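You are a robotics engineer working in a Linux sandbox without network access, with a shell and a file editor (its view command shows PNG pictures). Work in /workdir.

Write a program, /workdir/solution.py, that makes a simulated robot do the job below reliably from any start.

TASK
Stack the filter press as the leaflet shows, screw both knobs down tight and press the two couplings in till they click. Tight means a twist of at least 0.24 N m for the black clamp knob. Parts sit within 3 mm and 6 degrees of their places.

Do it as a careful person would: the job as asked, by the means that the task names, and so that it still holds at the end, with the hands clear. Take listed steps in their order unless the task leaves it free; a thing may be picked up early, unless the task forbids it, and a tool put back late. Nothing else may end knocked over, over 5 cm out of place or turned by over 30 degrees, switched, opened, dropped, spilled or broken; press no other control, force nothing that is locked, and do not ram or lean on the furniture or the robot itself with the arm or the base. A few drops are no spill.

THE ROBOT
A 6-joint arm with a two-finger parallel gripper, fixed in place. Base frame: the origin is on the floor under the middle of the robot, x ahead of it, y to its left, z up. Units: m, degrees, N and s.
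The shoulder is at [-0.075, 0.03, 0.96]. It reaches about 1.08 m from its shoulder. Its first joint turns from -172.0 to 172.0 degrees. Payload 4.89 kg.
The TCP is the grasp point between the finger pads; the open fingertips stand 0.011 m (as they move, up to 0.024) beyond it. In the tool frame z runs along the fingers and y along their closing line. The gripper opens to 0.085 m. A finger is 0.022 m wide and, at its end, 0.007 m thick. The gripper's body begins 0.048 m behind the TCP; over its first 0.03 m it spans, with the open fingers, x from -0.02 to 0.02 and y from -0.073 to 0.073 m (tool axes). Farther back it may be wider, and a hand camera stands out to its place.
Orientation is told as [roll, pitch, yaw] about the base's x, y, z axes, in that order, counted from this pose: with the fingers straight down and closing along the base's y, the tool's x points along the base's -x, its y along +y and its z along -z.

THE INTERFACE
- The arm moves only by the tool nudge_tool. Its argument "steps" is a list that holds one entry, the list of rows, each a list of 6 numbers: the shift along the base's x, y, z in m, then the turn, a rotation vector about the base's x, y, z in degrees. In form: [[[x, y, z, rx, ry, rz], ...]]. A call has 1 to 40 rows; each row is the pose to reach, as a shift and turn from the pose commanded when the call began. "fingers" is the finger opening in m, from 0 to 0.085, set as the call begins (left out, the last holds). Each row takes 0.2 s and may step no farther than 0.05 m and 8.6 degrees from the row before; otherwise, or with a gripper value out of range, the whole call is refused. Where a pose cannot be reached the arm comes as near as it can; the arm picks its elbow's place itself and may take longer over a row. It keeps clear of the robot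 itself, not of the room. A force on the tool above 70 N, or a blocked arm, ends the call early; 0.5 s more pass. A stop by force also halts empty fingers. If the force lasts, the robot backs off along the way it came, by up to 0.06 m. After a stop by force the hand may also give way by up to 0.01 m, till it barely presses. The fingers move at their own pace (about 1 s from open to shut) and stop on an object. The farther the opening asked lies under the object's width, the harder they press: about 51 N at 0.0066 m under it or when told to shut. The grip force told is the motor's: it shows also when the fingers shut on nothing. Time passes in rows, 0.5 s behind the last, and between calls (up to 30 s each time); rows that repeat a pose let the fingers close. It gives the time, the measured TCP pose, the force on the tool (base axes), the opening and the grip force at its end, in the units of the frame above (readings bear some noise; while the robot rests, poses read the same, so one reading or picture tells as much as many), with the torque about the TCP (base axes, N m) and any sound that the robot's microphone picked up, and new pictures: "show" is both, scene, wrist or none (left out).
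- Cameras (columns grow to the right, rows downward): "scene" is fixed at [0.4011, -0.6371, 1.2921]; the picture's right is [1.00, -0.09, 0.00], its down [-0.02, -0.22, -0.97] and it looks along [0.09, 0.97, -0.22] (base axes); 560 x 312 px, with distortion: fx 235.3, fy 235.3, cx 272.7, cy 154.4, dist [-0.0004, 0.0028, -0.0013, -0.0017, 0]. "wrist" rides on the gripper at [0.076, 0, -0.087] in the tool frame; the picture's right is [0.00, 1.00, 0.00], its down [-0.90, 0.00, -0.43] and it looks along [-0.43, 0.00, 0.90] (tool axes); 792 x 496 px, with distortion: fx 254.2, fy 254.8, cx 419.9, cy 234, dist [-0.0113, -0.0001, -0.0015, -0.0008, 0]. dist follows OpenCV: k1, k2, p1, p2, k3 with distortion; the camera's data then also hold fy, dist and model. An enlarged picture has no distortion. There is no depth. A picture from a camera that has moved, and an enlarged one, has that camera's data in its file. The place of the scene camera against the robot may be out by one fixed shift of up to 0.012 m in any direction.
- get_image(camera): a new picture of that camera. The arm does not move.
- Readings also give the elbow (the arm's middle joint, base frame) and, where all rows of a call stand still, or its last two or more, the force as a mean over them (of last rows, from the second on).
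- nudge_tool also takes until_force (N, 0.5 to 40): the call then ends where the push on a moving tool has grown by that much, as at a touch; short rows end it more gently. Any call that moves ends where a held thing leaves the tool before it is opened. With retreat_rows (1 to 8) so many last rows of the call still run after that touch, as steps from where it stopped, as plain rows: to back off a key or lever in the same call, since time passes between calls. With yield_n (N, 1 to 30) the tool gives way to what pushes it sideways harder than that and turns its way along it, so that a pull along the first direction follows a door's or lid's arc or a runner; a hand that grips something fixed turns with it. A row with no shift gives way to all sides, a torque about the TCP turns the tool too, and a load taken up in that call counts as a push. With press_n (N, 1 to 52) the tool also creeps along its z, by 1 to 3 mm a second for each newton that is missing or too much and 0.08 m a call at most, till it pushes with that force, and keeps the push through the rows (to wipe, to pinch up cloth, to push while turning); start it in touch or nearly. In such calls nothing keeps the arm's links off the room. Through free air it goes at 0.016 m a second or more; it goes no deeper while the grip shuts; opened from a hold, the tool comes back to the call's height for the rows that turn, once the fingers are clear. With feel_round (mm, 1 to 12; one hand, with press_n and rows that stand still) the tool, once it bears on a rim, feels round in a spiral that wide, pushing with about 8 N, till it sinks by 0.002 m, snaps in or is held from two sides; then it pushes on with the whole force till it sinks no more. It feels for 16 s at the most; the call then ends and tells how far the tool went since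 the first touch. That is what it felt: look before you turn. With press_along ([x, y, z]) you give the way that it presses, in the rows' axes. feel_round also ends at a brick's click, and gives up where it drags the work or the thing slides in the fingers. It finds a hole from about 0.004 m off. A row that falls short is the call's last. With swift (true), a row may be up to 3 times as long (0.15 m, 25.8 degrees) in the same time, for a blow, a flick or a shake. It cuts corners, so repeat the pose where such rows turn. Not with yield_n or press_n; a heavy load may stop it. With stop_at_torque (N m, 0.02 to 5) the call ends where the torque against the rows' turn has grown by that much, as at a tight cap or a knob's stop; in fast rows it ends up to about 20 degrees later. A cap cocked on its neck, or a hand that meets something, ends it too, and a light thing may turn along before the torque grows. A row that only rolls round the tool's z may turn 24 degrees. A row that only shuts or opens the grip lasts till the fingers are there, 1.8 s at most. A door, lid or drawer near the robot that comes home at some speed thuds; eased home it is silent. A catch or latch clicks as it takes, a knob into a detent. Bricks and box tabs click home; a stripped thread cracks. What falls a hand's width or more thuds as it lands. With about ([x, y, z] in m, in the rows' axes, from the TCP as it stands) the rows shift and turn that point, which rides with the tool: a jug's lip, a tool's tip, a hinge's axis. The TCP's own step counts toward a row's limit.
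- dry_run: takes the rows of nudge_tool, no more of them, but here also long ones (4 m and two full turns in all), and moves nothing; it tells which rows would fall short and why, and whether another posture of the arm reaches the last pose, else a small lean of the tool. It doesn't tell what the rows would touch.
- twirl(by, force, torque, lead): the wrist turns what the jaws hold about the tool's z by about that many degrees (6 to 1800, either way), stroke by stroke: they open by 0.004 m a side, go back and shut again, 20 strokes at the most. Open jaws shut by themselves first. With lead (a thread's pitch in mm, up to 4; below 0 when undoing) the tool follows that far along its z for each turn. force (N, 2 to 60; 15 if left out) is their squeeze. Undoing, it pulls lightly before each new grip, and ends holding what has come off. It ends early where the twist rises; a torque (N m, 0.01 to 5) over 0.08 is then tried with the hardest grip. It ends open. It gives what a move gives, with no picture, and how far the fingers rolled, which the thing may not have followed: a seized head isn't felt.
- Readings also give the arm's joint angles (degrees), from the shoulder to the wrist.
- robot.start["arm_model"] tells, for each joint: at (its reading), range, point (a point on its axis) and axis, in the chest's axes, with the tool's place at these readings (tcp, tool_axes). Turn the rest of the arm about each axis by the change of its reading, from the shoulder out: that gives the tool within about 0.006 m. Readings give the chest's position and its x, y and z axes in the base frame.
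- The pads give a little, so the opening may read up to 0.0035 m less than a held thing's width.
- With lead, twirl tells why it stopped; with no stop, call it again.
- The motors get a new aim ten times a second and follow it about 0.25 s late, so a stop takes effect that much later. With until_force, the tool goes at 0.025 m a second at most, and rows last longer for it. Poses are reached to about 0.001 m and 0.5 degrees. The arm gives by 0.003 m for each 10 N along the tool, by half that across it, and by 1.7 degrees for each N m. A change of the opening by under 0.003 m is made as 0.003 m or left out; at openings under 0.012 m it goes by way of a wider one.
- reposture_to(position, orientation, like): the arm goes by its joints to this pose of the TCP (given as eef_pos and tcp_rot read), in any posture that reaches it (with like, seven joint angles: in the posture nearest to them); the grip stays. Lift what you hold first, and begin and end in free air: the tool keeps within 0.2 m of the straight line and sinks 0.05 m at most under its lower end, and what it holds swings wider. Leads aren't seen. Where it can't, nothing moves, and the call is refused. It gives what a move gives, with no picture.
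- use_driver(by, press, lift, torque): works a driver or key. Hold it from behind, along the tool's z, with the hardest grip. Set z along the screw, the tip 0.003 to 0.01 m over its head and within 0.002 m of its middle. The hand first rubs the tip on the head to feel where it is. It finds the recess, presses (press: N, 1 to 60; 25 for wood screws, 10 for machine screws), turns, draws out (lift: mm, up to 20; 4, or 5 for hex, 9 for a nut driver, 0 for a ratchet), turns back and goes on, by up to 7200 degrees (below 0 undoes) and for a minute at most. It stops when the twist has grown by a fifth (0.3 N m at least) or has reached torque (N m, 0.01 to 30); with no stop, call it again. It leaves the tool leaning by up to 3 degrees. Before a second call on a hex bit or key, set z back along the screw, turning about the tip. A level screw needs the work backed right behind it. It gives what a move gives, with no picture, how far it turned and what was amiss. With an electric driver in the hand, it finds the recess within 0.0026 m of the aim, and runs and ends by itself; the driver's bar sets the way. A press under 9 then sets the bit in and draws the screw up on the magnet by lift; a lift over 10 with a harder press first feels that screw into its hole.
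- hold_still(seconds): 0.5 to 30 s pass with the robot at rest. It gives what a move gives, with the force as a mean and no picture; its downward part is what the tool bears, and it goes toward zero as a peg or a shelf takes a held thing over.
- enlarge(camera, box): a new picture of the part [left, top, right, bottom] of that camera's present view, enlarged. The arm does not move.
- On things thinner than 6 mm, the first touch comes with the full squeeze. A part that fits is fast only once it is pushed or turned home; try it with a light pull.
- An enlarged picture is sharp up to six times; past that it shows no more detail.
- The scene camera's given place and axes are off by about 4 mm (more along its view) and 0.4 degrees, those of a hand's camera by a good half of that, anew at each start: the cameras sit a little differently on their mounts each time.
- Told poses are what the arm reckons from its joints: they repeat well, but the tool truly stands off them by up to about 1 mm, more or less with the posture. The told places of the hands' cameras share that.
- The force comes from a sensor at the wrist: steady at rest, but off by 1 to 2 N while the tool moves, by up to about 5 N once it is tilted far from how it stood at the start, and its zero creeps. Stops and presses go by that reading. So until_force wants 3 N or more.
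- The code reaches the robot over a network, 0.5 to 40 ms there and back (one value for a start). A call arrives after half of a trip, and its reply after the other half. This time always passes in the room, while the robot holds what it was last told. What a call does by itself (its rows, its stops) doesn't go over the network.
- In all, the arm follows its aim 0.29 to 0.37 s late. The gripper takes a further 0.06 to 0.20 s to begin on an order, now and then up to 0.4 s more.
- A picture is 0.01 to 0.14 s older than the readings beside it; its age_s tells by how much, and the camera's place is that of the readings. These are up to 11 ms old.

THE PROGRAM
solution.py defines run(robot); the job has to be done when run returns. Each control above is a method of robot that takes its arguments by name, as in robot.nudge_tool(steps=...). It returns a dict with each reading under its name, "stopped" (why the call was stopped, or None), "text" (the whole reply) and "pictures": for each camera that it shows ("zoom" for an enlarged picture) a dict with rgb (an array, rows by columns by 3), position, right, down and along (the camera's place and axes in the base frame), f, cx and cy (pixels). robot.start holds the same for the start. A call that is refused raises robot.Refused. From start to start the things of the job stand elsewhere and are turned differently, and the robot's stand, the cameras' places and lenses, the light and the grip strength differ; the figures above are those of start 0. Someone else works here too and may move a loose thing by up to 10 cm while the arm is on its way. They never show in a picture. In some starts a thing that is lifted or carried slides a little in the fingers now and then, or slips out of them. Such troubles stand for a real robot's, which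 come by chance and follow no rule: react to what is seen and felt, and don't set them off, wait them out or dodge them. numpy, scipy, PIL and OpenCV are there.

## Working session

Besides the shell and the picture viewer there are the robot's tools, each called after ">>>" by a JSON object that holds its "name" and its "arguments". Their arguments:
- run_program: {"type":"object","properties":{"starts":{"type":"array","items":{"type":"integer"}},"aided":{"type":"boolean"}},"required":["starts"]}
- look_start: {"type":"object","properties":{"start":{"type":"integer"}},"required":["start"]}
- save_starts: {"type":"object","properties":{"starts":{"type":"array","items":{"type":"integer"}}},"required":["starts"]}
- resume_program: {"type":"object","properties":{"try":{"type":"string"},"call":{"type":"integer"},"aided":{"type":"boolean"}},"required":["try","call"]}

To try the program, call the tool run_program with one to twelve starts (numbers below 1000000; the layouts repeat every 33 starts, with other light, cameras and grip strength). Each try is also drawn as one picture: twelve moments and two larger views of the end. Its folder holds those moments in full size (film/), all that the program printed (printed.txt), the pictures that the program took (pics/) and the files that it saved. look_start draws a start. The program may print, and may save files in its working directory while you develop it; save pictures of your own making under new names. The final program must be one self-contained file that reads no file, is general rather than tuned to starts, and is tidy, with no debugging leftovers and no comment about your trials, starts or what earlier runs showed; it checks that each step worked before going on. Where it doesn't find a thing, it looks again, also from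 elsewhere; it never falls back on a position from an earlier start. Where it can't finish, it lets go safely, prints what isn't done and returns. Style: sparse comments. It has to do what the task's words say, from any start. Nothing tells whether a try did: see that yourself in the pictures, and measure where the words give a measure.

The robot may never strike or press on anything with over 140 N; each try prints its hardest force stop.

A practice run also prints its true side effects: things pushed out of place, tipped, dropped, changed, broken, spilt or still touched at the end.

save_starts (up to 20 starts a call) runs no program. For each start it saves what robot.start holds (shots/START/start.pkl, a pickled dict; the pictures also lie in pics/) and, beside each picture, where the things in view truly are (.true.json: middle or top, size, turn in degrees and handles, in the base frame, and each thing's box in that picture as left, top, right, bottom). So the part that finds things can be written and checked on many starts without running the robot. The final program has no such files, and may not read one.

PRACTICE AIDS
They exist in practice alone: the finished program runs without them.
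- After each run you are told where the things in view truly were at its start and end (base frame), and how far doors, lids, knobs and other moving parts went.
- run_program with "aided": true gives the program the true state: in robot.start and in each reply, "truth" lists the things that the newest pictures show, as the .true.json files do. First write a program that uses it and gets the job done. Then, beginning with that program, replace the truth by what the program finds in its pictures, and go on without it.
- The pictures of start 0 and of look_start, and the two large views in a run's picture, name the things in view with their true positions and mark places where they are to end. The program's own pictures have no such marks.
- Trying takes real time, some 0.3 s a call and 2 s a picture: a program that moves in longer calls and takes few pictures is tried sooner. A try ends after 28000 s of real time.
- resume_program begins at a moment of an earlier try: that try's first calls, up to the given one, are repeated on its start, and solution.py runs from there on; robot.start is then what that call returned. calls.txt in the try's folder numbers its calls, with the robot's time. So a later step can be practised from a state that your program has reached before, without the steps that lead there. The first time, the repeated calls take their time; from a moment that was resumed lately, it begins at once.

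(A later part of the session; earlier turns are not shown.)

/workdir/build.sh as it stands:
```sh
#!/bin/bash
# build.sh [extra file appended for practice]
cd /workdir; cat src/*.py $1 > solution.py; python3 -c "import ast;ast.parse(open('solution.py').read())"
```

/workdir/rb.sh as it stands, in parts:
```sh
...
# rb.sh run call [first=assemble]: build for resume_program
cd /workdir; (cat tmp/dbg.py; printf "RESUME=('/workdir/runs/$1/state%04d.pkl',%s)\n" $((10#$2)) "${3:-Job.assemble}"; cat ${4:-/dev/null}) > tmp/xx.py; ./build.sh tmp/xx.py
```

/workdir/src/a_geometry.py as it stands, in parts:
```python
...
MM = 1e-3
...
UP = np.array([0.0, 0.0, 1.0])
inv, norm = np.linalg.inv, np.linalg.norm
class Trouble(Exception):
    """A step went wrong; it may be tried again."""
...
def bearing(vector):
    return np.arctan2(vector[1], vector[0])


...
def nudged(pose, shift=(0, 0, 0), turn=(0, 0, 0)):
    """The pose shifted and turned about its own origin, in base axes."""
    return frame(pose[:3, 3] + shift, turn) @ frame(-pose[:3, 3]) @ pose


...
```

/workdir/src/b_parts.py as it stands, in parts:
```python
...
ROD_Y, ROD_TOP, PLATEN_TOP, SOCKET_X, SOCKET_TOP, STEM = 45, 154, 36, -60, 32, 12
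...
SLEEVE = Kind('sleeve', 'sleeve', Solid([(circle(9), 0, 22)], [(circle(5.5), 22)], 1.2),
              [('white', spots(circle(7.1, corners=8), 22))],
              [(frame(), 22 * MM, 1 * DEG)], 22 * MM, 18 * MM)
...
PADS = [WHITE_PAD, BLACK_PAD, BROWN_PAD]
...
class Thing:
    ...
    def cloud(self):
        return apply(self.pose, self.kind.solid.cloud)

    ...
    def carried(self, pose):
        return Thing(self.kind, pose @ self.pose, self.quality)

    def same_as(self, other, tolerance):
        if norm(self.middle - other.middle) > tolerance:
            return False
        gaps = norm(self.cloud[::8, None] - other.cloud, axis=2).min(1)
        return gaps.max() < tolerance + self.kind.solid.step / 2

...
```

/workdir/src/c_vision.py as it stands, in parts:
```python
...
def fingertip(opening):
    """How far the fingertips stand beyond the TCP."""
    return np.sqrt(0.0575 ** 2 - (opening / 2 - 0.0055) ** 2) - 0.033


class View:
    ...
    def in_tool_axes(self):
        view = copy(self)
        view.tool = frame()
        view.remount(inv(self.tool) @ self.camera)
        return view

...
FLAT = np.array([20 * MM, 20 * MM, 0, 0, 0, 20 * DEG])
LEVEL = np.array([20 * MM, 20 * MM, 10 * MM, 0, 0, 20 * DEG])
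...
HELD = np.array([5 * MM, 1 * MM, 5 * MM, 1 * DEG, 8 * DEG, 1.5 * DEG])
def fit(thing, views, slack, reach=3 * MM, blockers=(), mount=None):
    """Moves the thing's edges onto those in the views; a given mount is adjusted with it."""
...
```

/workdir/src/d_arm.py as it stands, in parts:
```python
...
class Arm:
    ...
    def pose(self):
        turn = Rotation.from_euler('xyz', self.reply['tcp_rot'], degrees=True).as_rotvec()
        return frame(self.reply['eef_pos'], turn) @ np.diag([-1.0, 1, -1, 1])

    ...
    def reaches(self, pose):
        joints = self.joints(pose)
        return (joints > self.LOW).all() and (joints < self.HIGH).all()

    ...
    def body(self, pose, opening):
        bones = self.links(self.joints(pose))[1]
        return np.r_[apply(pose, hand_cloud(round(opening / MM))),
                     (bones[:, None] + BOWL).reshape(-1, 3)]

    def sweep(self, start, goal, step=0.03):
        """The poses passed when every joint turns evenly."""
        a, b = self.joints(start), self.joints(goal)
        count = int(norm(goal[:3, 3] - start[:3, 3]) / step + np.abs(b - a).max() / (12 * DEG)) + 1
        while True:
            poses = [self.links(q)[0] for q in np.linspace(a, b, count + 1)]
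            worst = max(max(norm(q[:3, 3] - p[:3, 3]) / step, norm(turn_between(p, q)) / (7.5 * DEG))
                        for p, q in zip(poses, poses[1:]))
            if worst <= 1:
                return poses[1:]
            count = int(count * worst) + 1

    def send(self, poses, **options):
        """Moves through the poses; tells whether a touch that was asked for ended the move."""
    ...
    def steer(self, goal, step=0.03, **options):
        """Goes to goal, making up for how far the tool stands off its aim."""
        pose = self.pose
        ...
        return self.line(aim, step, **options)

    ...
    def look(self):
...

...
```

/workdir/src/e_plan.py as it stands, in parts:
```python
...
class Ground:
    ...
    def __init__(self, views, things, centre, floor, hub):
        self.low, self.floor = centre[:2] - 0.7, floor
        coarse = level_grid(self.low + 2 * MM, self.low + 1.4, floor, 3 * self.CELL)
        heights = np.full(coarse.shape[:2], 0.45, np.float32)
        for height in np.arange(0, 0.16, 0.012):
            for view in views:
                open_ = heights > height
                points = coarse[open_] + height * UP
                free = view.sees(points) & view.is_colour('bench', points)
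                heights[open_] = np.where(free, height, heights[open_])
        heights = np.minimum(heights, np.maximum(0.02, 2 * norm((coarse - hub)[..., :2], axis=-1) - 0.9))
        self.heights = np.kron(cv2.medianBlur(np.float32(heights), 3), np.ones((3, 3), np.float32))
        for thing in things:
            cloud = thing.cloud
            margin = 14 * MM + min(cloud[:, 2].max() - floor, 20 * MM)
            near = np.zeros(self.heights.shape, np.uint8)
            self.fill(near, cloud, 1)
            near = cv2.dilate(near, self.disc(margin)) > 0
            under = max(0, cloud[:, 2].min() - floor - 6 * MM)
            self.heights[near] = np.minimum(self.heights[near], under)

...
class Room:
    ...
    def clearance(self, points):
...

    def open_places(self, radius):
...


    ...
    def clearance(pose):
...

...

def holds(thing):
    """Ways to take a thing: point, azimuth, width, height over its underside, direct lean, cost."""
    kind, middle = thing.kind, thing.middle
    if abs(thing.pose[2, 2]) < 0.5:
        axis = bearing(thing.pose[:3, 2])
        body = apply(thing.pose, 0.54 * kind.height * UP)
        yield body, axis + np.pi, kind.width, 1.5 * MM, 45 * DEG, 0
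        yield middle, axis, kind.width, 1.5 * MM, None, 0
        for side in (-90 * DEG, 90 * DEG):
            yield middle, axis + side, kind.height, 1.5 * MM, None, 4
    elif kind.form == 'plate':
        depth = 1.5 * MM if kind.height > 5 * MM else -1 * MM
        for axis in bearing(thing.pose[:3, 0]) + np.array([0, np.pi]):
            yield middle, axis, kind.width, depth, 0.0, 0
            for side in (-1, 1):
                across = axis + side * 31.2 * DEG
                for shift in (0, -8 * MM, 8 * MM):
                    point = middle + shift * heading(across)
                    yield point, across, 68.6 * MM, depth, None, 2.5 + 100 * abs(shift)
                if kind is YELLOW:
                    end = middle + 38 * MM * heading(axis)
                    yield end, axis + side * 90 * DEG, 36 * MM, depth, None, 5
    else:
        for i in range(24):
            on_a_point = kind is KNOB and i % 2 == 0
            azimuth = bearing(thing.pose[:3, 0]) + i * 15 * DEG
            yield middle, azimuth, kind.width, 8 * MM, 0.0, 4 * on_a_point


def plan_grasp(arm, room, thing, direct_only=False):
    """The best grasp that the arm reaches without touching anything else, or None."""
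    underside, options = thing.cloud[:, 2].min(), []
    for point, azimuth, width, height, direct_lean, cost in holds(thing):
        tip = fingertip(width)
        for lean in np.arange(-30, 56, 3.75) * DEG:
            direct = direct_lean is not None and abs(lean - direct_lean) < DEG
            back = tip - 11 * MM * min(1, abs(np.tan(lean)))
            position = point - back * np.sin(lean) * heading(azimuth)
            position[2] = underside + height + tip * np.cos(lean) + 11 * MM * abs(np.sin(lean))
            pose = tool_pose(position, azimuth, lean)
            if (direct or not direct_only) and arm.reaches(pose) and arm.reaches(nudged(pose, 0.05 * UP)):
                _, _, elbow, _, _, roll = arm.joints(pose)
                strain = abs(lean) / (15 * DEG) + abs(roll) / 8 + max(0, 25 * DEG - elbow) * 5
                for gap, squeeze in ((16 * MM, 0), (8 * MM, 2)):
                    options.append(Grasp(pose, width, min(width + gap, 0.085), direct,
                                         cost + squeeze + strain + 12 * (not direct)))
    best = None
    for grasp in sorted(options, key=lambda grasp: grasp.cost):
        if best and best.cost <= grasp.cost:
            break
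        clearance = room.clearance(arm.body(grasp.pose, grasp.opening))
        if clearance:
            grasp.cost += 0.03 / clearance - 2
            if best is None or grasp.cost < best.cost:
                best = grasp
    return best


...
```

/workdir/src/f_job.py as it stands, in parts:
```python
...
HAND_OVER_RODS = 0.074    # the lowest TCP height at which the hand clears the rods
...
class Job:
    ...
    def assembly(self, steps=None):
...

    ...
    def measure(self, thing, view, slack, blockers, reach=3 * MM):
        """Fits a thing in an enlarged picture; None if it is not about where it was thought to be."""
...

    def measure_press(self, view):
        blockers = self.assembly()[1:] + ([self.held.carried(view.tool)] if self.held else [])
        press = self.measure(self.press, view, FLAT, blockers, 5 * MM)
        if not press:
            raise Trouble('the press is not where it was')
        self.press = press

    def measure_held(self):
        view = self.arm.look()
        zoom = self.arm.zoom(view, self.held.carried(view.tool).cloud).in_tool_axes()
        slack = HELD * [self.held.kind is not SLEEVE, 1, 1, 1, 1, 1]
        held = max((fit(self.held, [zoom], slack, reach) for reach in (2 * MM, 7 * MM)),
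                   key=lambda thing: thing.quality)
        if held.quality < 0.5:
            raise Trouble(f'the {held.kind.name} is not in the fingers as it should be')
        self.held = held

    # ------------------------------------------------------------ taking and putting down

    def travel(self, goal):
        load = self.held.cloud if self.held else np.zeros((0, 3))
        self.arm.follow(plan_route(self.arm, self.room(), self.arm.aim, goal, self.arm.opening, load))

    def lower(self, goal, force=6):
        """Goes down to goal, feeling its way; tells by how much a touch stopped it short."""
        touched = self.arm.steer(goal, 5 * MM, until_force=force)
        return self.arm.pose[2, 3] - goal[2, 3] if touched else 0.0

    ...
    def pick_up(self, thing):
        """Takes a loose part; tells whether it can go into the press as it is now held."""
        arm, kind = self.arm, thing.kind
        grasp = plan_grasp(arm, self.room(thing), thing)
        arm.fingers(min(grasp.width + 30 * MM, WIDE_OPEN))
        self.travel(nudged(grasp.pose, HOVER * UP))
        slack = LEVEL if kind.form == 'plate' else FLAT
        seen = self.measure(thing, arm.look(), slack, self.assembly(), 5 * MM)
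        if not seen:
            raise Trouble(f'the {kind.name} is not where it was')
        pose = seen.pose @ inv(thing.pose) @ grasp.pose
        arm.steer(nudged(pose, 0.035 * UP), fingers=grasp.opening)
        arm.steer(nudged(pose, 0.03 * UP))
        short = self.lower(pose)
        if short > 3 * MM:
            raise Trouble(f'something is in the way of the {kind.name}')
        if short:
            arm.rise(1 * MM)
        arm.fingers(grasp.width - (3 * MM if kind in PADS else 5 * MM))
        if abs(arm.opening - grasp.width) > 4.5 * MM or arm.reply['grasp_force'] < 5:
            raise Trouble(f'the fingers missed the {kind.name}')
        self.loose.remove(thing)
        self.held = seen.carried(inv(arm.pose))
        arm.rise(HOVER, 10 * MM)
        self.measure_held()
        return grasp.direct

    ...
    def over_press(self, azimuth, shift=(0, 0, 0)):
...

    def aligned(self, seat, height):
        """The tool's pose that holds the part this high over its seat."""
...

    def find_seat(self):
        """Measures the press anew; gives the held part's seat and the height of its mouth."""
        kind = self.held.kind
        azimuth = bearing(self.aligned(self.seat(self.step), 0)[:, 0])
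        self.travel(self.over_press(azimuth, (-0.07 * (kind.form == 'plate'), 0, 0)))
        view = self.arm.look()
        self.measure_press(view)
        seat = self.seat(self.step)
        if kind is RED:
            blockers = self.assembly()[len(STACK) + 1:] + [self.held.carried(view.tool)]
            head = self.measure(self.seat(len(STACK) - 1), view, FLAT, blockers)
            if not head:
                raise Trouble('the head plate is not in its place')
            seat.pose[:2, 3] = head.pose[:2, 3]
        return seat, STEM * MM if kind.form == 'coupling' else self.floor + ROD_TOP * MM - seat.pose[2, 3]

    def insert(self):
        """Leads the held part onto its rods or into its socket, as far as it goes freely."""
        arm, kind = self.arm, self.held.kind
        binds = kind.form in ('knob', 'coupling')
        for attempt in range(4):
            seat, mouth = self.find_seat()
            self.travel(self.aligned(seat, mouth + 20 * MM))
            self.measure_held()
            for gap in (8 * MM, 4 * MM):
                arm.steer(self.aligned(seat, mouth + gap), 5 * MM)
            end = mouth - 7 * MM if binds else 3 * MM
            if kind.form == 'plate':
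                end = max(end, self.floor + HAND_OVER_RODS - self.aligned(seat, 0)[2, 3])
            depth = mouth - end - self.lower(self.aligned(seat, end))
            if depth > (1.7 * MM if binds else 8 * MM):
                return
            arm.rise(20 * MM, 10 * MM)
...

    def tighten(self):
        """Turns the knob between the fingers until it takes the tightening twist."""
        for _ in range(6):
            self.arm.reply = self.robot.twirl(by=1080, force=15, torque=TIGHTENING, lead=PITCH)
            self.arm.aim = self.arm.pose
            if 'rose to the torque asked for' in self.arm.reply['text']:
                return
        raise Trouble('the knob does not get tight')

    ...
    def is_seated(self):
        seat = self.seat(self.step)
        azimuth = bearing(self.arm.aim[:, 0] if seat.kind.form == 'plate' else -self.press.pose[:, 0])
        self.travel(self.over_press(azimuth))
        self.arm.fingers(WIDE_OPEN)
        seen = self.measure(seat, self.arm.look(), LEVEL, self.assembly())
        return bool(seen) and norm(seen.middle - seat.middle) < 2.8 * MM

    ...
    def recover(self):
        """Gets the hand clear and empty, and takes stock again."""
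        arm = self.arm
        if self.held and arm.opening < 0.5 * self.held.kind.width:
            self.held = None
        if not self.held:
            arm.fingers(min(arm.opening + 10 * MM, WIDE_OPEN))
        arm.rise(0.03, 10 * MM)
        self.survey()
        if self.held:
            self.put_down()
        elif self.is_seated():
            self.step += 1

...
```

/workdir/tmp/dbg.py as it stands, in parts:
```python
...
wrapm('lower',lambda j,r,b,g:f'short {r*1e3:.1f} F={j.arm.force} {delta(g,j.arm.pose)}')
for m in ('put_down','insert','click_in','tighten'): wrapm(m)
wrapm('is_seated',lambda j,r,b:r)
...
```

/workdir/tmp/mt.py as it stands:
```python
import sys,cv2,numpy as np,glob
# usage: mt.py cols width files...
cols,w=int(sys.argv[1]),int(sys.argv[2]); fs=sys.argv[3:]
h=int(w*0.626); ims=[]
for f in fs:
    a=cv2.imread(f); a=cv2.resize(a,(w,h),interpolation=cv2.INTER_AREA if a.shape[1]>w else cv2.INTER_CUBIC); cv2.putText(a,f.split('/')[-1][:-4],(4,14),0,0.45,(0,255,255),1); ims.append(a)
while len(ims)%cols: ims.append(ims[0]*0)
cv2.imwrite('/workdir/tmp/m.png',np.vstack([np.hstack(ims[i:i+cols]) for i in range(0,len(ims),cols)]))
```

>>> {"name": "run_program", "arguments": {"starts": [2], "aided": true}}

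```text
start 2: the program ran to its end; ended at 219 s after 106 calls; force stops 0; side effects: none; picture: runs/021_start2/film.png
truly, at the start (base frame, m): blue drain plate middle [0.491, -0.125, 0.745], turned 109.0 degrees; white filter pad middle [0.699, -0.336, 0.756], turned -94.0 degrees; yellow spacer frame middle [0.455, 0.151, 0.745], turned -5.0 degrees; blue drain plate middle [0.479, 0.006, 0.745], turned 176.0 degrees; black filter pad middle [0.789, -0.342, 0.756], turned -94.0 degrees; yellow spacer frame middle [0.667, 0.165, 0.745], turned -95.0 degrees; blue drain plate middle [0.793, 0.009, 0.745], turned -118.0 degrees; brown filter pad middle [0.61, -0.33, 0.756], turned -94.0 degrees; yellow spacer frame middle [0.854, 0.149, 0.745], turned 176.0 degrees; steel head plate middle [0.603, -0.491, 0.747], turned 99.0 degrees; white sleeve middle [0.529, -0.262, 0.751], turned 174.0 degrees; white sleeve middle [0.668, -0.474, 0.751], turned -35.0 degrees; black clamp knob middle [0.839, -0.207, 0.75], turned -168.0 degrees; black clamp knob middle [0.721, -0.48, 0.75], turned 21.0 degrees; red inlet coupling middle [0.486, -0.22, 0.748], turned -73.0 degrees; green outlet coupling middle [0.698, 0.054, 0.748], turned 32.0 degrees
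truly, at the end (base frame, m): blue drain plate middle [0.491, -0.125, 0.745], turned 109.0 degrees; white filter pad middle [0.666, -0.141, 0.771], turned -88.0 degrees; yellow spacer frame middle [0.455, 0.151, 0.745], turned -5.0 degrees; blue drain plate middle [0.723, -0.159, 0.781], turned 90.0 degrees; black filter pad middle [0.789, -0.342, 0.756], turned -94.0 degrees; yellow spacer frame middle [0.667, 0.165, 0.745], turned -95.0 degrees; blue drain plate middle [0.793, 0.009, 0.745], turned -118.0 degrees; brown filter pad middle [0.61, -0.33, 0.756], turned -94.0 degrees; yellow spacer frame middle [0.854, 0.149, 0.745], turned 176.0 degrees; steel head plate middle [0.603, -0.491, 0.747], turned 99.0 degrees; white sleeve middle [0.529, -0.262, 0.751], turned 174.0 degrees; white sleeve middle [0.668, -0.474, 0.751], turned -35.0 degrees; black clamp knob middle [0.839, -0.207, 0.75], turned -168.0 degrees; black clamp knob middle [0.721, -0.48, 0.75], turned 21.0 degrees; green outlet coupling middle [0.698, 0.054, 0.748], turned 32.0 degrees; pad rest middle [0.699, -0.336, 0.747], turned -94.0 degrees
Trying again: stopped in row 4: the held thing left the tool; the commanded pose is now the measured one
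Not done: the white pad is not in the fingers as it should be
```

```bash
cd /workdir; cut -c1-200 runs/021_start2/log.txt | tail -22; ls runs/021_start2/pics | tail -20 | tr '\n' ' '; sed -n '84,96p' runs/021_start2/calls.txt
```

```text
#54 t112 s0 lower short 0.0 F=[-0.8 -0.5  0.1] d=[ 0.44  0.34 -0.12] r=[-0.37  0.33 -0.14]
#58 t116 s0 measure_held blue plate q0.89 d=[-0.27  0.32 -0.05] r=[-0.31 -0.17 -0.46] err [-0.26  0.14 -0.65]
#58 t116 s0 pick_up blue plate direct=True opening=0.056 F=26.6 lean=0
#61   measure press q0.88 d=[0.29 0.53 0.  ] r=[ 0.    0.   -0.46] 
#64 t125 s0 measure_held blue plate q0.83 d=[ 0.29  0.07 -0.31] r=[0.11 0.13 0.12] err [-0.32 -0.01 -0.34]
#67 t133 s0 lower short 0.0 F=[-0.3 -0.8  0.6] d=[0.01 0.84 0.11] r=[-0.14 -0.2   0.18]
#67 t133 s0 insert 
#72   measure blue plate q0.99 d=[-0.14  0.78 -0.29] r=[0.  0.  0.2] err [-0.2   0.38 -0.8 ]
#72 t140 s0 is_seated True
--- #72 fit_next 1 white pad
#76   measure white pad q0.96 d=[ 0.63  0.24 -0.6 ] r=[ 0.    0.   -0.09] err [ 0.52  0.23 -0.64]
#79 t150 s1 lower short 0.0 F=[-0.4  0.1  0.4] d=[ 0.38 -0.43 -0.58] r=[ 0.09 -0.11  0.12]
#83 t154 s1 measure_held white pad q0.98 d=[-0.1   0.66 -0.32] r=[-0.39 -0.09 -0.06] err [-0.03  0.29 -0.21]
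#83 t154 s1 pick_up white pad direct=True opening=0.056 F=17.7 lean=0
#86   measure press q0.82 d=[ 0.33 -0.17  0.  ] r=[0.   0.   0.09] 
#89 t161 s1 measure_held white pad q0.93 d=[ 0.02 -0.09 -0.11] r=[-0.52  0.1  -0.02] err [ 0.09  0.3  -0.5 ]
      #90 nudge_tool stop=stopped in row 4: the held thing left the tool; the commanded pose is  [] z=0.9196 F=[-0.4, -0.4, 0.2] open=0.0516 
TROUBLE stopped in row 4: the held thing left the tool; the commanded pose is now the measured one
--- #90 recover 1 white pad
#103 t187 s1 survey cpu 25 leaflets [0.96] loose 14/15 yel0.98 yel0.93 yel0.84 blu0.95 blu0.88 bla0.77 bro0.80 hea0.79 sle0.76 sle0.76 kno0.82 kno0.78 gre0.70 red0.81
TROUBLE the white pad is not in the fingers as it should be
end 106 218.8 176.42867159843445
106_wrist.json 106_wrist.png 107_zoom.json 107_zoom.png 112_wrist.json 112_wrist.png 114_wrist.json 114_wrist.png 116_wrist.json 116_wrist.png 119_wrist.json 119_wrist.png 121_wrist.json 121_wrist.png 123_wrist.json 123_wrist.png 126_wrist.json 126_wrist.png 127_zoom.json 127_zoom.png 84 158.2 s nudge_tool
85 158.2 s get_image
86 158.3 s enlarge
87 160.7 s nudge_tool
88 160.7 s get_image
89 160.8 s enlarge
90 162.0 s nudge_tool
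91 163.7 s nudge_tool
92 169.8 s nudge_tool
93 169.9 s get_image
94 173.0 s nudge_tool
95 173.1 s get_image
96 176.4 s nudge_tool
```

```bash
cd /workdir; P=runs/021_start2/pics; python3 tmp/mt.py 3 520 $P/106_wrist.png $P/107_zoom.png $P/114_wrist.png $P/119_wrist.png $P/121_wrist.png $P/126_wrist.png
```

```text
(no output)
```

View /workdir/tmp/m.png

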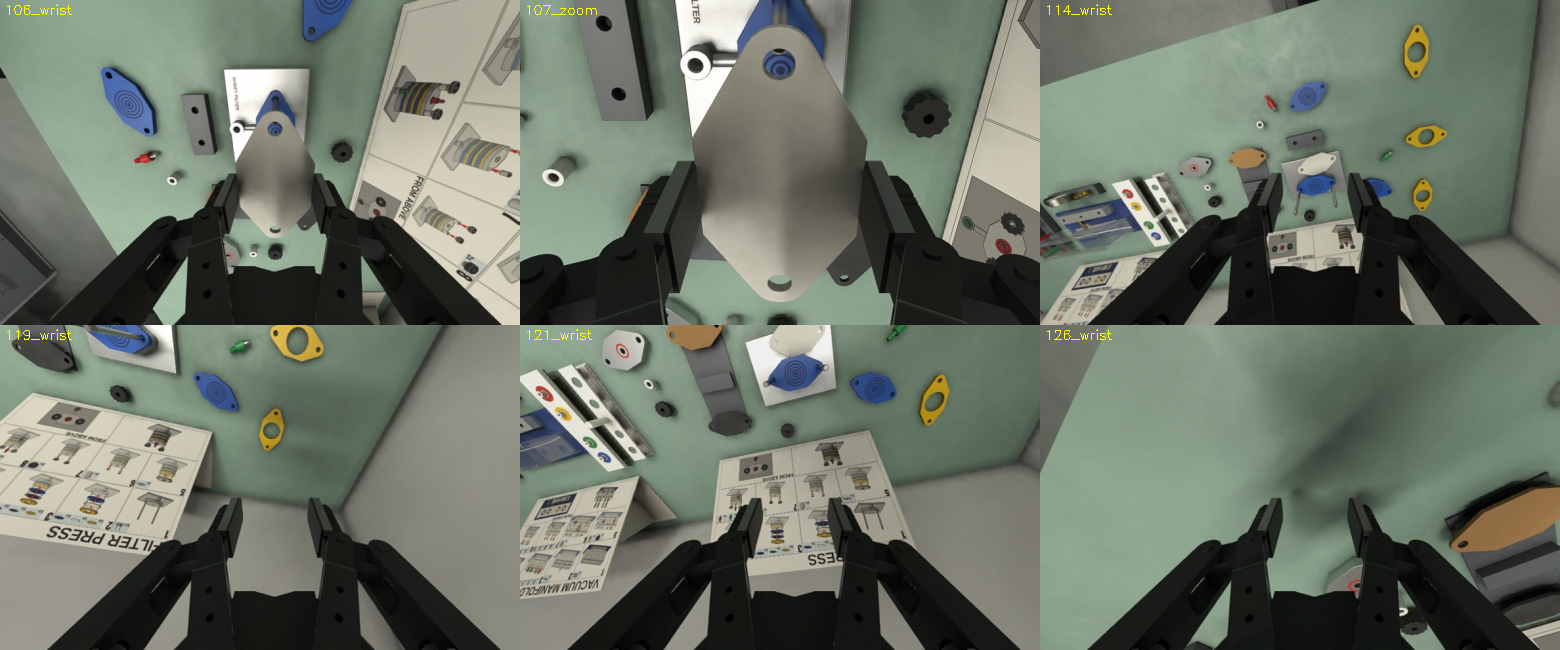

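```bash
cd /workdir; python3 - <<'E'
s=open('src/e_plan.py').read()
s=s.replace("depth = 1.5 * MM if kind.height > 5 * MM else -1 * MM","depth = max(1.5 * MM - lift, -9 * MM)")
s=s.replace("def holds(thing):","def holds(thing, lift):").replace("in holds(thing):","in holds(thing, underside - room.ground.floor):")
s=s.replace("under = max(0, cloud[:, 2].min() - floor - 6 * MM)","under = max(0, cloud[:, 2].min() - floor - 15 * MM)")
open('src/e_plan.py','w').write(s)
s=open('src/f_job.py').read()
s=s.replace("""        if short > 3 * MM:
            raise Trouble(f'something is in the way of the {kind.name}')
        if short:""","""        if short > (7 * MM if kind in PADS else 3 * MM):
            raise Trouble(f'something is in the way of the {kind.name}')
        if short:""")
a=s.index("    def measure_press("); b=s.index("    # ------------------------------------------------------------ taking")
s=s[:a]+'''    def blockers(self, view):
        return self.assembly()[1:] + ([self.held.carried(view.tool)] if self.held else [])

    def measure_press(self, view):
        press = self.measure(self.press, view, FLAT, self.blockers(view), 5 * MM)
        if not press:
            raise Trouble('the press is not where it was')
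        self.press = press

    def measure_held(self):
        view = self.arm.look()
        zoom = self.arm.zoom(view, self.held.carried(view.tool).cloud).in_tool_axes()
        slack = HELD * [self.held.kind is not SLEEVE, 1, 1, 1, 1, 1]
        held = max((fit(self.held, [zoom], slack, reach) for reach in (2 * MM, 7 * MM)),
                   key=lambda thing: thing.quality)
        if held.quality < 0.5:
            raise Trouble(f'the {held.kind.name} is not in the fingers as it should be')
        self.held = held
        return view

'''+s[b:]
s=s.replace('''    def lower(self, goal''','''    def carry(self, goal):
        """Carries the held part low over the bench to a free place near goal, then up and over."""
        arm, room = self.arm, self.room()
        places = room.open_places(0.07)
        ways = 2 * norm(places - goal[:3, 3], axis=1) + norm(places - arm.aim[:3, 3], axis=1)
        for place in places[np.argsort(ways)[:30]]:
            low = nudged(goal, place + 0.04 * UP - self.held.carried(goal).pose[:3, 3])
            if arm.reaches(low) and room.clearance(arm.body(low, arm.opening)) >= 14 * MM:
                self.travel(low)
                break
        self.travel(goal)

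    def lower(self, goal''')
a=s.index("    def find_seat("); b=s.index("    def tighten(")
s=s[:a]+'''    def find_seat(self):
        """The held part's seat, measured anew."""
        kind = self.held.kind
        azimuth = bearing(self.aligned(self.seat(self.step), 0)[:, 0])
        self.travel(self.over_press(azimuth, (-0.07 * (kind.form == 'plate'), 0, 0)))
        self.measure_press(self.arm.look())
        return self.seat(self.step)

    def insert(self):
        """Leads the held part onto its rods or into its socket, as far as it goes freely."""
        arm, kind, seat = self.arm, self.held.kind, self.seat(self.step)
        binds = kind.form in ('knob', 'coupling')
        mouth = STEM * MM if kind.form == 'coupling' else self.floor + ROD_TOP * MM - seat.pose[2, 3]
        self.carry(self.aligned(seat, mouth + 20 * MM))
        for attempt in range(4):
            view = self.measure_held()
            press = fit(self.press, [view], FLAT, 5 * MM, self.blockers(view))
            if press.quality > 0.5 and press.same_as(self.press, 1.5 * MM) or attempt:
                for gap in (8 * MM, 4 * MM):
                    arm.steer(self.aligned(seat, mouth + gap), 5 * MM)
                end = mouth - 7 * MM if binds else 2 * MM
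                if kind.form == 'plate':
                    lowest = max(self.floor + HAND_OVER_RODS, seat.pose[2, 3] + fingertip(kind.width) + 2 * MM)
                    end = max(end, lowest - self.aligned(seat, 0)[2, 3])
                depth = mouth - end - self.lower(self.aligned(seat, end))
                if depth > (1.7 * MM if binds else 8 * MM):
                    return
            seat = self.find_seat()
            self.travel(self.aligned(seat, mouth + 20 * MM))
        raise Trouble(f'the {kind.name} does not go into its place')

'''+s[b:]
s=s.replace("""        seen = self.measure(seat, self.arm.look(), LEVEL, self.assembly())
""","""        view = self.arm.look()
        self.measure_press(view)
        seat = self.seat(self.step)
        seen = self.measure(seat, view, LEVEL, self.assembly())
""")
s=s.replace("""        if self.held and arm.opening < 0.5 * self.held.kind.width:
            self.held = None
        if not self.held:
""","""        arm.send([arm.aim] * 4)
        if arm.reply['grasp_force'] < 5:
            self.held = None
        if not self.held:
""")
open('src/f_job.py','w').write(s)
s=open('src/d_arm.py').read()
s=s.replace("def sweep(self, start, goal, step=0.03):","def sweep(self, start, goal, step=0.04):")
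open('src/d_arm.py','w').write(s)
s=open('tmp/dbg.py').read()
s=s.replace("('put_down','insert',","('put_down','find_seat','insert',")
open('tmp/dbg.py','w').write(s)
E
./build.sh tmp/dbg.py
```

```text
(no output)
```

>>> {"name": "run_program", "arguments": {"starts": [2,8,26], "aided": true}}

```text
start 2: the program ran to its end; ended at 1099 s after 467 calls; force stops 1, the hardest at 70 N; side effects: none; picture: runs/022_start2/film.png
truly, at the start (base frame, m): blue drain plate middle [0.491, -0.125, 0.745], turned 109.0 degrees; white filter pad middle [0.699, -0.336, 0.756], turned -94.0 degrees; yellow spacer frame middle [0.455, 0.151, 0.745], turned -5.0 degrees; blue drain plate middle [0.479, 0.006, 0.745], turned 176.0 degrees; black filter pad middle [0.789, -0.342, 0.756], turned -94.0 degrees; yellow spacer frame middle [0.667, 0.165, 0.745], turned -95.0 degrees; blue drain plate middle [0.793, 0.009, 0.745], turned -118.0 degrees; brown filter pad middle [0.61, -0.33, 0.756], turned -94.0 degrees; yellow spacer frame middle [0.854, 0.149, 0.745], turned 176.0 degrees; steel head plate middle [0.603, -0.491, 0.747], turned 99.0 degrees; white sleeve middle [0.529, -0.262, 0.751], turned 174.0 degrees; white sleeve middle [0.668, -0.474, 0.751], turned -35.0 degrees; black clamp knob middle [0.839, -0.207, 0.75], turned -168.0 degrees; black clamp knob middle [0.721, -0.48, 0.75], turned 21.0 degrees; red inlet coupling middle [0.486, -0.22, 0.748], turned -73.0 degrees; green outlet coupling middle [0.698, 0.054, 0.748], turned 32.0 degrees
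truly, at the end (base frame, m): blue drain plate middle [0.723, -0.159, 0.805], turned 90.0 degrees; white filter pad middle [0.724, -0.16, 0.788], turned -90.0 degrees; yellow spacer frame middle [0.723, -0.16, 0.819], turned -90.0 degrees; blue drain plate middle [0.723, -0.16, 0.781], turned 90.0 degrees; black filter pad middle [0.723, -0.16, 0.812], turned -90.0 degrees; yellow spacer frame middle [0.723, -0.16, 0.843], turned 90.0 degrees; blue drain plate middle [0.724, -0.16, 0.829], turned 90.0 degrees; brown filter pad middle [0.723, -0.16, 0.836], turned -90.0 degrees; yellow spacer frame middle [0.723, -0.16, 0.795], turned 90.0 degrees; steel head plate middle [0.724, -0.16, 0.855], turned 90.0 degrees; white sleeve middle [0.724, -0.115, 0.873], turned -157.0 degrees; white sleeve middle [0.722, -0.205, 0.872], turned -6.0 degrees; black clamp knob middle [0.723, -0.205, 0.894], turned 91.0 degrees; black clamp knob middle [0.723, -0.115, 0.894], turned 63.0 degrees; red inlet coupling middle [0.486, -0.22, 0.748], turned -73.0 degrees; green outlet coupling middle [0.663, -0.16, 0.783], turned 164.0 degrees
Trying again: stopped in row 4: the force on the tool passed its limit at 70 N (the readings are from after the stop); the commanded pose is now the measured one
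Not done: the press is not where it was

start 8: the program ran to its end; ended at 1205 s after 562 calls; force stops 0; side effects: none; picture: runs/022_start8/film.png
truly, at the start (base frame, m): blue drain plate middle [0.422, 0.383, 0.745], turned -180.0 degrees; white filter pad middle [0.788, 0.328, 0.756], turned -42.0 degrees; yellow spacer frame middle [0.337, 0.498, 0.745], turned 162.0 degrees; blue drain plate middle [0.526, 0.526, 0.745], turned -49.0 degrees; black filter pad middle [0.849, 0.394, 0.756], turned -42.0 degrees; yellow spacer frame middle [0.397, 0.608, 0.745], turned -57.0 degrees; blue drain plate middle [0.568, 0.605, 0.745], turned 138.0 degrees; brown filter pad middle [0.727, 0.262, 0.756], turned -42.0 degrees; yellow spacer frame middle [0.613, 0.757, 0.745], turned 138.0 degrees; steel head plate middle [0.691, 0.134, 0.747], turned 108.0 degrees; white sleeve middle [0.842, 0.157, 0.751], turned -120.0 degrees; white sleeve middle [0.918, 0.26, 0.751], turned 81.0 degrees; black clamp knob middle [0.861, 0.22, 0.75], turned -27.0 degrees; black clamp knob middle [0.954, 0.212, 0.75], turned 3.0 degrees; red inlet coupling middle [0.545, 0.307, 0.748], turned 124.0 degrees; green outlet coupling middle [0.63, 0.258, 0.748], turned 13.0 degrees
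truly, at the end (base frame, m): blue drain plate middle [0.695, 0.468, 0.781], turned 135.0 degrees; yellow spacer frame middle [0.695, 0.469, 0.795], turned 135.0 degrees; blue drain plate middle [0.695, 0.468, 0.829], turned -45.0 degrees; yellow spacer frame middle [0.695, 0.469, 0.819], turned 135.0 degrees; blue drain plate middle [0.695, 0.469, 0.805], turned 135.0 degrees; brown filter pad middle [0.695, 0.469, 0.836], turned -45.0 degrees; yellow spacer frame middle [0.695, 0.469, 0.843], turned 135.0 degrees; steel head plate middle [0.695, 0.469, 0.855], turned 135.0 degrees; white sleeve middle [0.726, 0.437, 0.873], turned 112.0 degrees; black clamp knob middle [0.663, 0.5, 0.894], turned -33.0 degrees; black clamp knob middle [0.727, 0.437, 0.894], turned 22.0 degrees; red inlet coupling middle [0.545, 0.307, 0.748], turned 124.0 degrees; green outlet coupling middle [0.653, 0.427, 0.783], turned -120.0 degrees; filter press base middle [0.686, 0.46, 0.817], turned -45.0 degrees; leaflet middle [0.91, 0.584, 0.873], turned -49.0 degrees; coupling block middle [0.607, 0.38, 0.749], turned -45.0 degrees
Trying again: the green coupling is not where it was
Trying again: the green coupling is not seated
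Trying again: no green coupling is in sight and within reach
Trying again: no green coupling is in sight and within reach
Not done: no green coupling is in sight and within reach

start 26: the program ran to its end; ended at 443 s after 227 calls; force stops 0; side effects: fp pad1 is still touched; picture: runs/022_start26/film.png
truly, at the start (base frame, m): blue drain plate middle [0.301, 0.616, 0.745], turned -133.0 degrees; white filter pad middle [0.696, 0.447, 0.756], turned -47.0 degrees; yellow spacer frame middle [0.249, 0.716, 0.745], turned 142.0 degrees; blue drain plate middle [0.317, 0.507, 0.745], turned 55.0 degrees; black filter pad middle [0.762, 0.508, 0.756], turned -47.0 degrees; yellow spacer frame middle [0.322, 0.805, 0.745], turned -69.0 degrees; blue drain plate middle [0.468, 0.702, 0.745], turned 52.0 degrees; brown filter pad middle [0.63, 0.386, 0.756], turned -47.0 degrees; yellow spacer frame middle [0.471, 0.869, 0.745], turned 179.0 degrees; steel head plate middle [0.399, 0.354, 0.747], turned -32.0 degrees; white sleeve middle [0.827, 0.359, 0.751], turned 17.0 degrees; white sleeve middle [0.975, 0.49, 0.751], turned 11.0 degrees; black clamp knob middle [0.694, 0.263, 0.75], turned -47.0 degrees; black clamp knob middle [0.67, 0.645, 0.75], turned 164.0 degrees; red inlet coupling middle [0.428, 0.443, 0.748], turned -177.0 degrees; green outlet coupling middle [0.816, 0.421, 0.748], turned 100.0 degrees
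truly, at the end (base frame, m): blue drain plate middle [0.589, 0.574, 0.805], turned 135.0 degrees; white filter pad middle [0.589, 0.575, 0.788], turned -46.0 degrees; yellow spacer frame middle [0.249, 0.716, 0.745], turned 142.0 degrees; blue drain plate middle [0.35, 0.524, 0.745], turned 15.0 degrees; black filter pad middle [0.553, 0.087, 1.263], turned -21.0 degrees; yellow spacer frame middle [0.589, 0.574, 0.795], turned 135.0 degrees; blue drain plate middle [0.589, 0.575, 0.781], turned -45.0 degrees; brown filter pad middle [0.63, 0.386, 0.756], turned -47.0 degrees; yellow spacer frame middle [0.471, 0.869, 0.745], turned 179.0 degrees; steel head plate middle [0.399, 0.354, 0.747], turned -32.0 degrees; white sleeve middle [0.827, 0.359, 0.751], turned 17.0 degrees; white sleeve middle [0.975, 0.49, 0.751], turned 11.0 degrees; black clamp knob middle [0.694, 0.263, 0.75], turned -47.0 degrees; black clamp knob middle [0.67, 0.645, 0.75], turned 164.0 degrees; red inlet coupling middle [0.428, 0.443, 0.748], turned -177.0 degrees; green outlet coupling middle [0.816, 0.421, 0.748], turned 100.0 degrees
Trying again: stopped in row 8: the held thing left the tool; the commanded pose is now the measured one
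Trying again: the blue plate is not where it was
Trying again: there is no free place for the black pad
Not done: the press is not where it was
```

```bash
cd /workdir; sed -n '/fit_next 10/,$p' runs/022_start2/log.txt | cut -c1-190 | grep -v "lower short 0.0\|insert $" | head -90
```

```text
--- #289 fit_next 10 sleeve
#293   measure sleeve q0.90 d=[1.13 0.26 0.  ] r=[ 0.    0.   -1.63] err [ 0.33  0.49 -0.4 ]
#300 t490 s10 measure_held sleeve q0.70 d=[ 0.    0.27 -0.15] r=[-0.2   1.74 -0.09] err [ 0.44 -0.15 -0.46]
#300 t490 s10 pick_up sleeve direct=True opening=0.0175 F=26.1 lean=0
#304 t497 s10 measure_held sleeve q0.65 d=[ 0.    0.03 -0.23] r=[-0.14 -0.46 -0.06] err [-0.39 -0.04 -0.6 ]
#312   measure press q0.73 d=[-0.3   0.22  0.  ] r=[0.   0.   0.11] 
#313   measure sleeve q0.99 d=[ 0.35 -0.25 -0.09] r=[ 0.    0.   -0.95] err [-0.61  0.41  0.51]
#313 t509 s10 is_seated True
--- #313 fit_next 11 sleeve
#317   measure sleeve q0.89 d=[ 1.43 -0.39  0.  ] r=[0.   0.   0.06] err [-0.14  0.29 -0.4 ]
#324 t525 s11 measure_held sleeve q0.84 d=[0.   0.24 0.15] r=[-0.04  1.41  0.04] err [ 0.1   0.38 -0.76]
#324 t525 s11 pick_up sleeve direct=True opening=0.0175 F=26.8 lean=0
#328 t532 s11 measure_held sleeve q0.72 d=[-0.    0.09  0.41] r=[0.08 0.65 0.  ] err [ 0.32 -0.04 -0.45]
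#336   measure press q0.69 d=[0.06 0.03 0.  ] r=[ 0.    0.   -0.02] 
#337   measure sleeve q0.90 d=[ 0.43  0.08 -0.01] r=[0.   0.   1.38] err [-0.67  0.78  0.58]
#337 t543 s11 is_seated True
--- #337 fit_next 12 knob
#341   measure knob q0.72 d=[ 1.48 -0.98  0.  ] r=[ 0.    0.   -2.66] err [-0.12 -0.04  0.1 ]
#348 t559 s12 measure_held knob q0.70 d=[-0.11 -0.34 -0.24] r=[-0.45 -1.03  0.24] err [ 0.19  0.27 -0.37]
#348 t559 s12 pick_up knob direct=True opening=0.0348 F=30.8 lean=0
#352 t566 s12 measure_held knob q0.66 d=[0.03 0.04 0.16] r=[-0.16  1.15 -0.18] err [-0.14  0.4  -0.52]
      #355 nudge_tool stop=stopped in row 4: the force on the tool changed by as much as was aske [] z=0.9211 F=[-0.1, -0.7, 0.9] open=0.0348 
#355 t571 s12 lower short 3.9 F=[-0.1 -0.7  0.9] d=[0.24 0.14 3.88] r=[-0.09  0.01  0.04]
      #356 twirl stop=None [] z=0.9186 F=[0.3, 0.1, 1.2] open=0.0516 t: 630.7
      #357 twirl stop=None [] z=0.9164 F=[-0.1, -0.3, 0.3] open=0.0516 t: 700.5
      #358 twirl stop=the twist at the wrist rose to the torque asked for [] z=0.9156 F=[-0.5, -0.7, 0.3] open=0.052 t: 752.6
#358 t753 s12 tighten 
#362   measure press q0.77 d=[0.11 0.02 0.  ] r=[ 0.    0.   -0.26] 
#363   measure knob q0.90 d=[-0.75 -0.35  1.29] r=[ 0.    0.   -2.41] err [-0.32  0.36  1.39]
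#363 t757 s12 is_seated True
--- #363 fit_next 13 knob
#367   measure knob q0.76 d=[1.29 0.02 0.  ] r=[ 0.    0.   -0.08] err [ 0.17 -0.17  0.1 ]
#374 t772 s13 measure_held knob q0.74 d=[-0.04 -0.13  0.04] r=[-0.   -0.08  0.07] err [ 0.46  0.43 -0.54]
#374 t772 s13 pick_up knob direct=True opening=0.0348 F=26.7 lean=0
#378 t778 s13 measure_held knob q0.68 d=[ 0.56 -0.   -0.53] r=[0.1  0.5  0.14] err [0.27 0.6  0.19]
      #381 nudge_tool stop=stopped in row 4: the force on the tool changed by as much as was aske [] z=0.9222 F=[-0.2, 0.3, 0.2] open=0.0348 
#381 t782 s13 lower short 4.8 F=[-0.2  0.3  0.2] d=[ 0.05 -0.11  4.79] r=[0.2  0.02 0.1 ]
      #382 twirl stop=None [] z=0.9196 F=[-0.5, -0.5, -0.2] open=0.0516 t: 854.1
      #383 twirl stop=None [] z=0.9189 F=[-0.2, 0.1, 0.2] open=0.0516 t: 922.8
      #384 twirl stop=the twist at the wrist rose to the torque asked for [] z=0.9188 F=[-0.4, 0.3, 0.2] open=0.052 t: 961.6
#384 t962 s13 tighten 
#388   measure press q0.76 d=[ 0.02 -0.03  0.  ] r=[0.   0.   0.14] 
#389   measure knob q0.94 d=[-0.3   0.04  0.12] r=[0.   0.   1.19] err [-0.37  0.72  0.22]
#389 t966 s13 is_seated True
--- #389 fit_next 14 green coupling
#393   measure green coupling q0.61 d=[0.12 0.14 0.  ] r=[0.   0.   0.71] err [-0.46  0.55  0.04]
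#400 t982 s14 measure_held green coupling q0.66 d=[-1.99 -0.49  0.32] r=[ 0.    1.92 -0.06] err [ 0.17 -1.18 -1.55]
#400 t982 s14 pick_up green coupling direct=False opening=0.0164 F=22.8 lean=0
#403 t984 s14 measure_held green coupling q0.65 d=[-0.39 -0.07  0.64] r=[ 0.   -0.24 -0.12] err [ 1.47 -0.86 -1.95]
#406 t990 s14 put_down 
#410   measure green coupling q0.71 d=[-1.12  0.78  0.  ] r=[-0.   -0.   -0.23] err [ 0.61 -0.43  0.1 ]
#417 t1003 s14 measure_held green coupling q0.75 d=[-0.01 -0.6   0.51] r=[ 0.01  0.51 -0.04] err [ 0.38  0.57 -0.78]
#417 t1003 s14 pick_up green coupling direct=True opening=0.0164 F=25.5 lean=45
#421 t1013 s14 measure_held green coupling q0.78 d=[-0.08 -0.03  0.25] r=[-0.01  0.58  0.02] err [ 0.48 -0.13  0.29]
#424   measure press q0.79 d=[ 0.03 -0.08  0.  ] r=[0.   0.   0.06] 
#424 t1018 s14 find_seat 
#427 t1024 s14 measure_held green coupling q0.77 d=[-0.03 -0.01  0.05] r=[ 0.02 -0.01 -0.07] err [ 1.17 -0.03  0.01]
      #430 nudge_tool stop=stopped in row 4: the force on the tool changed by as much as was aske [] z=0.8035 F=[-0.2, -0.9, 4.6] open=0.0164 
#430 t1028 s14 lower short 4.6 F=[-0.2 -0.9  4.6] d=[-0.06 -0.03  4.58] r=[-0.14 -0.32  0.16]
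#435   measure green coupling q0.72 d=[ 0.32 -0.25  1.65] r=[ 0.    0.   -7.05] err [ 1.49  0.57 -0.75]
      #439 nudge_tool stop=stopped in row 5: the force on the tool changed by as much as was aske [] z=0.8376 F=[-0.1, -0.8, -0.2] open=0.0 
#439 t1044 s14 lower short 11.1 F=[-0.1 -0.8 -0.2] d=[ 0.11 -0.07 11.12] r=[ 0.1 -0.1 -0.1]
      #449 nudge_tool stop=stopped in row 4: the force on the tool passed its limit at 70 N (the  ['heard: snap'] z=0.8293 F=[0.3, -0.5, 3.0] open=0.0 
TROUBLE stopped in row 4: the force on the tool passed its limit at 70 N (the readings are from after the stop); the commanded pose is now the measured one
--- #449 recover 14 green coupling
TROUBLE the press is not where it was
end 467 1099.2 1643.375981092453
```

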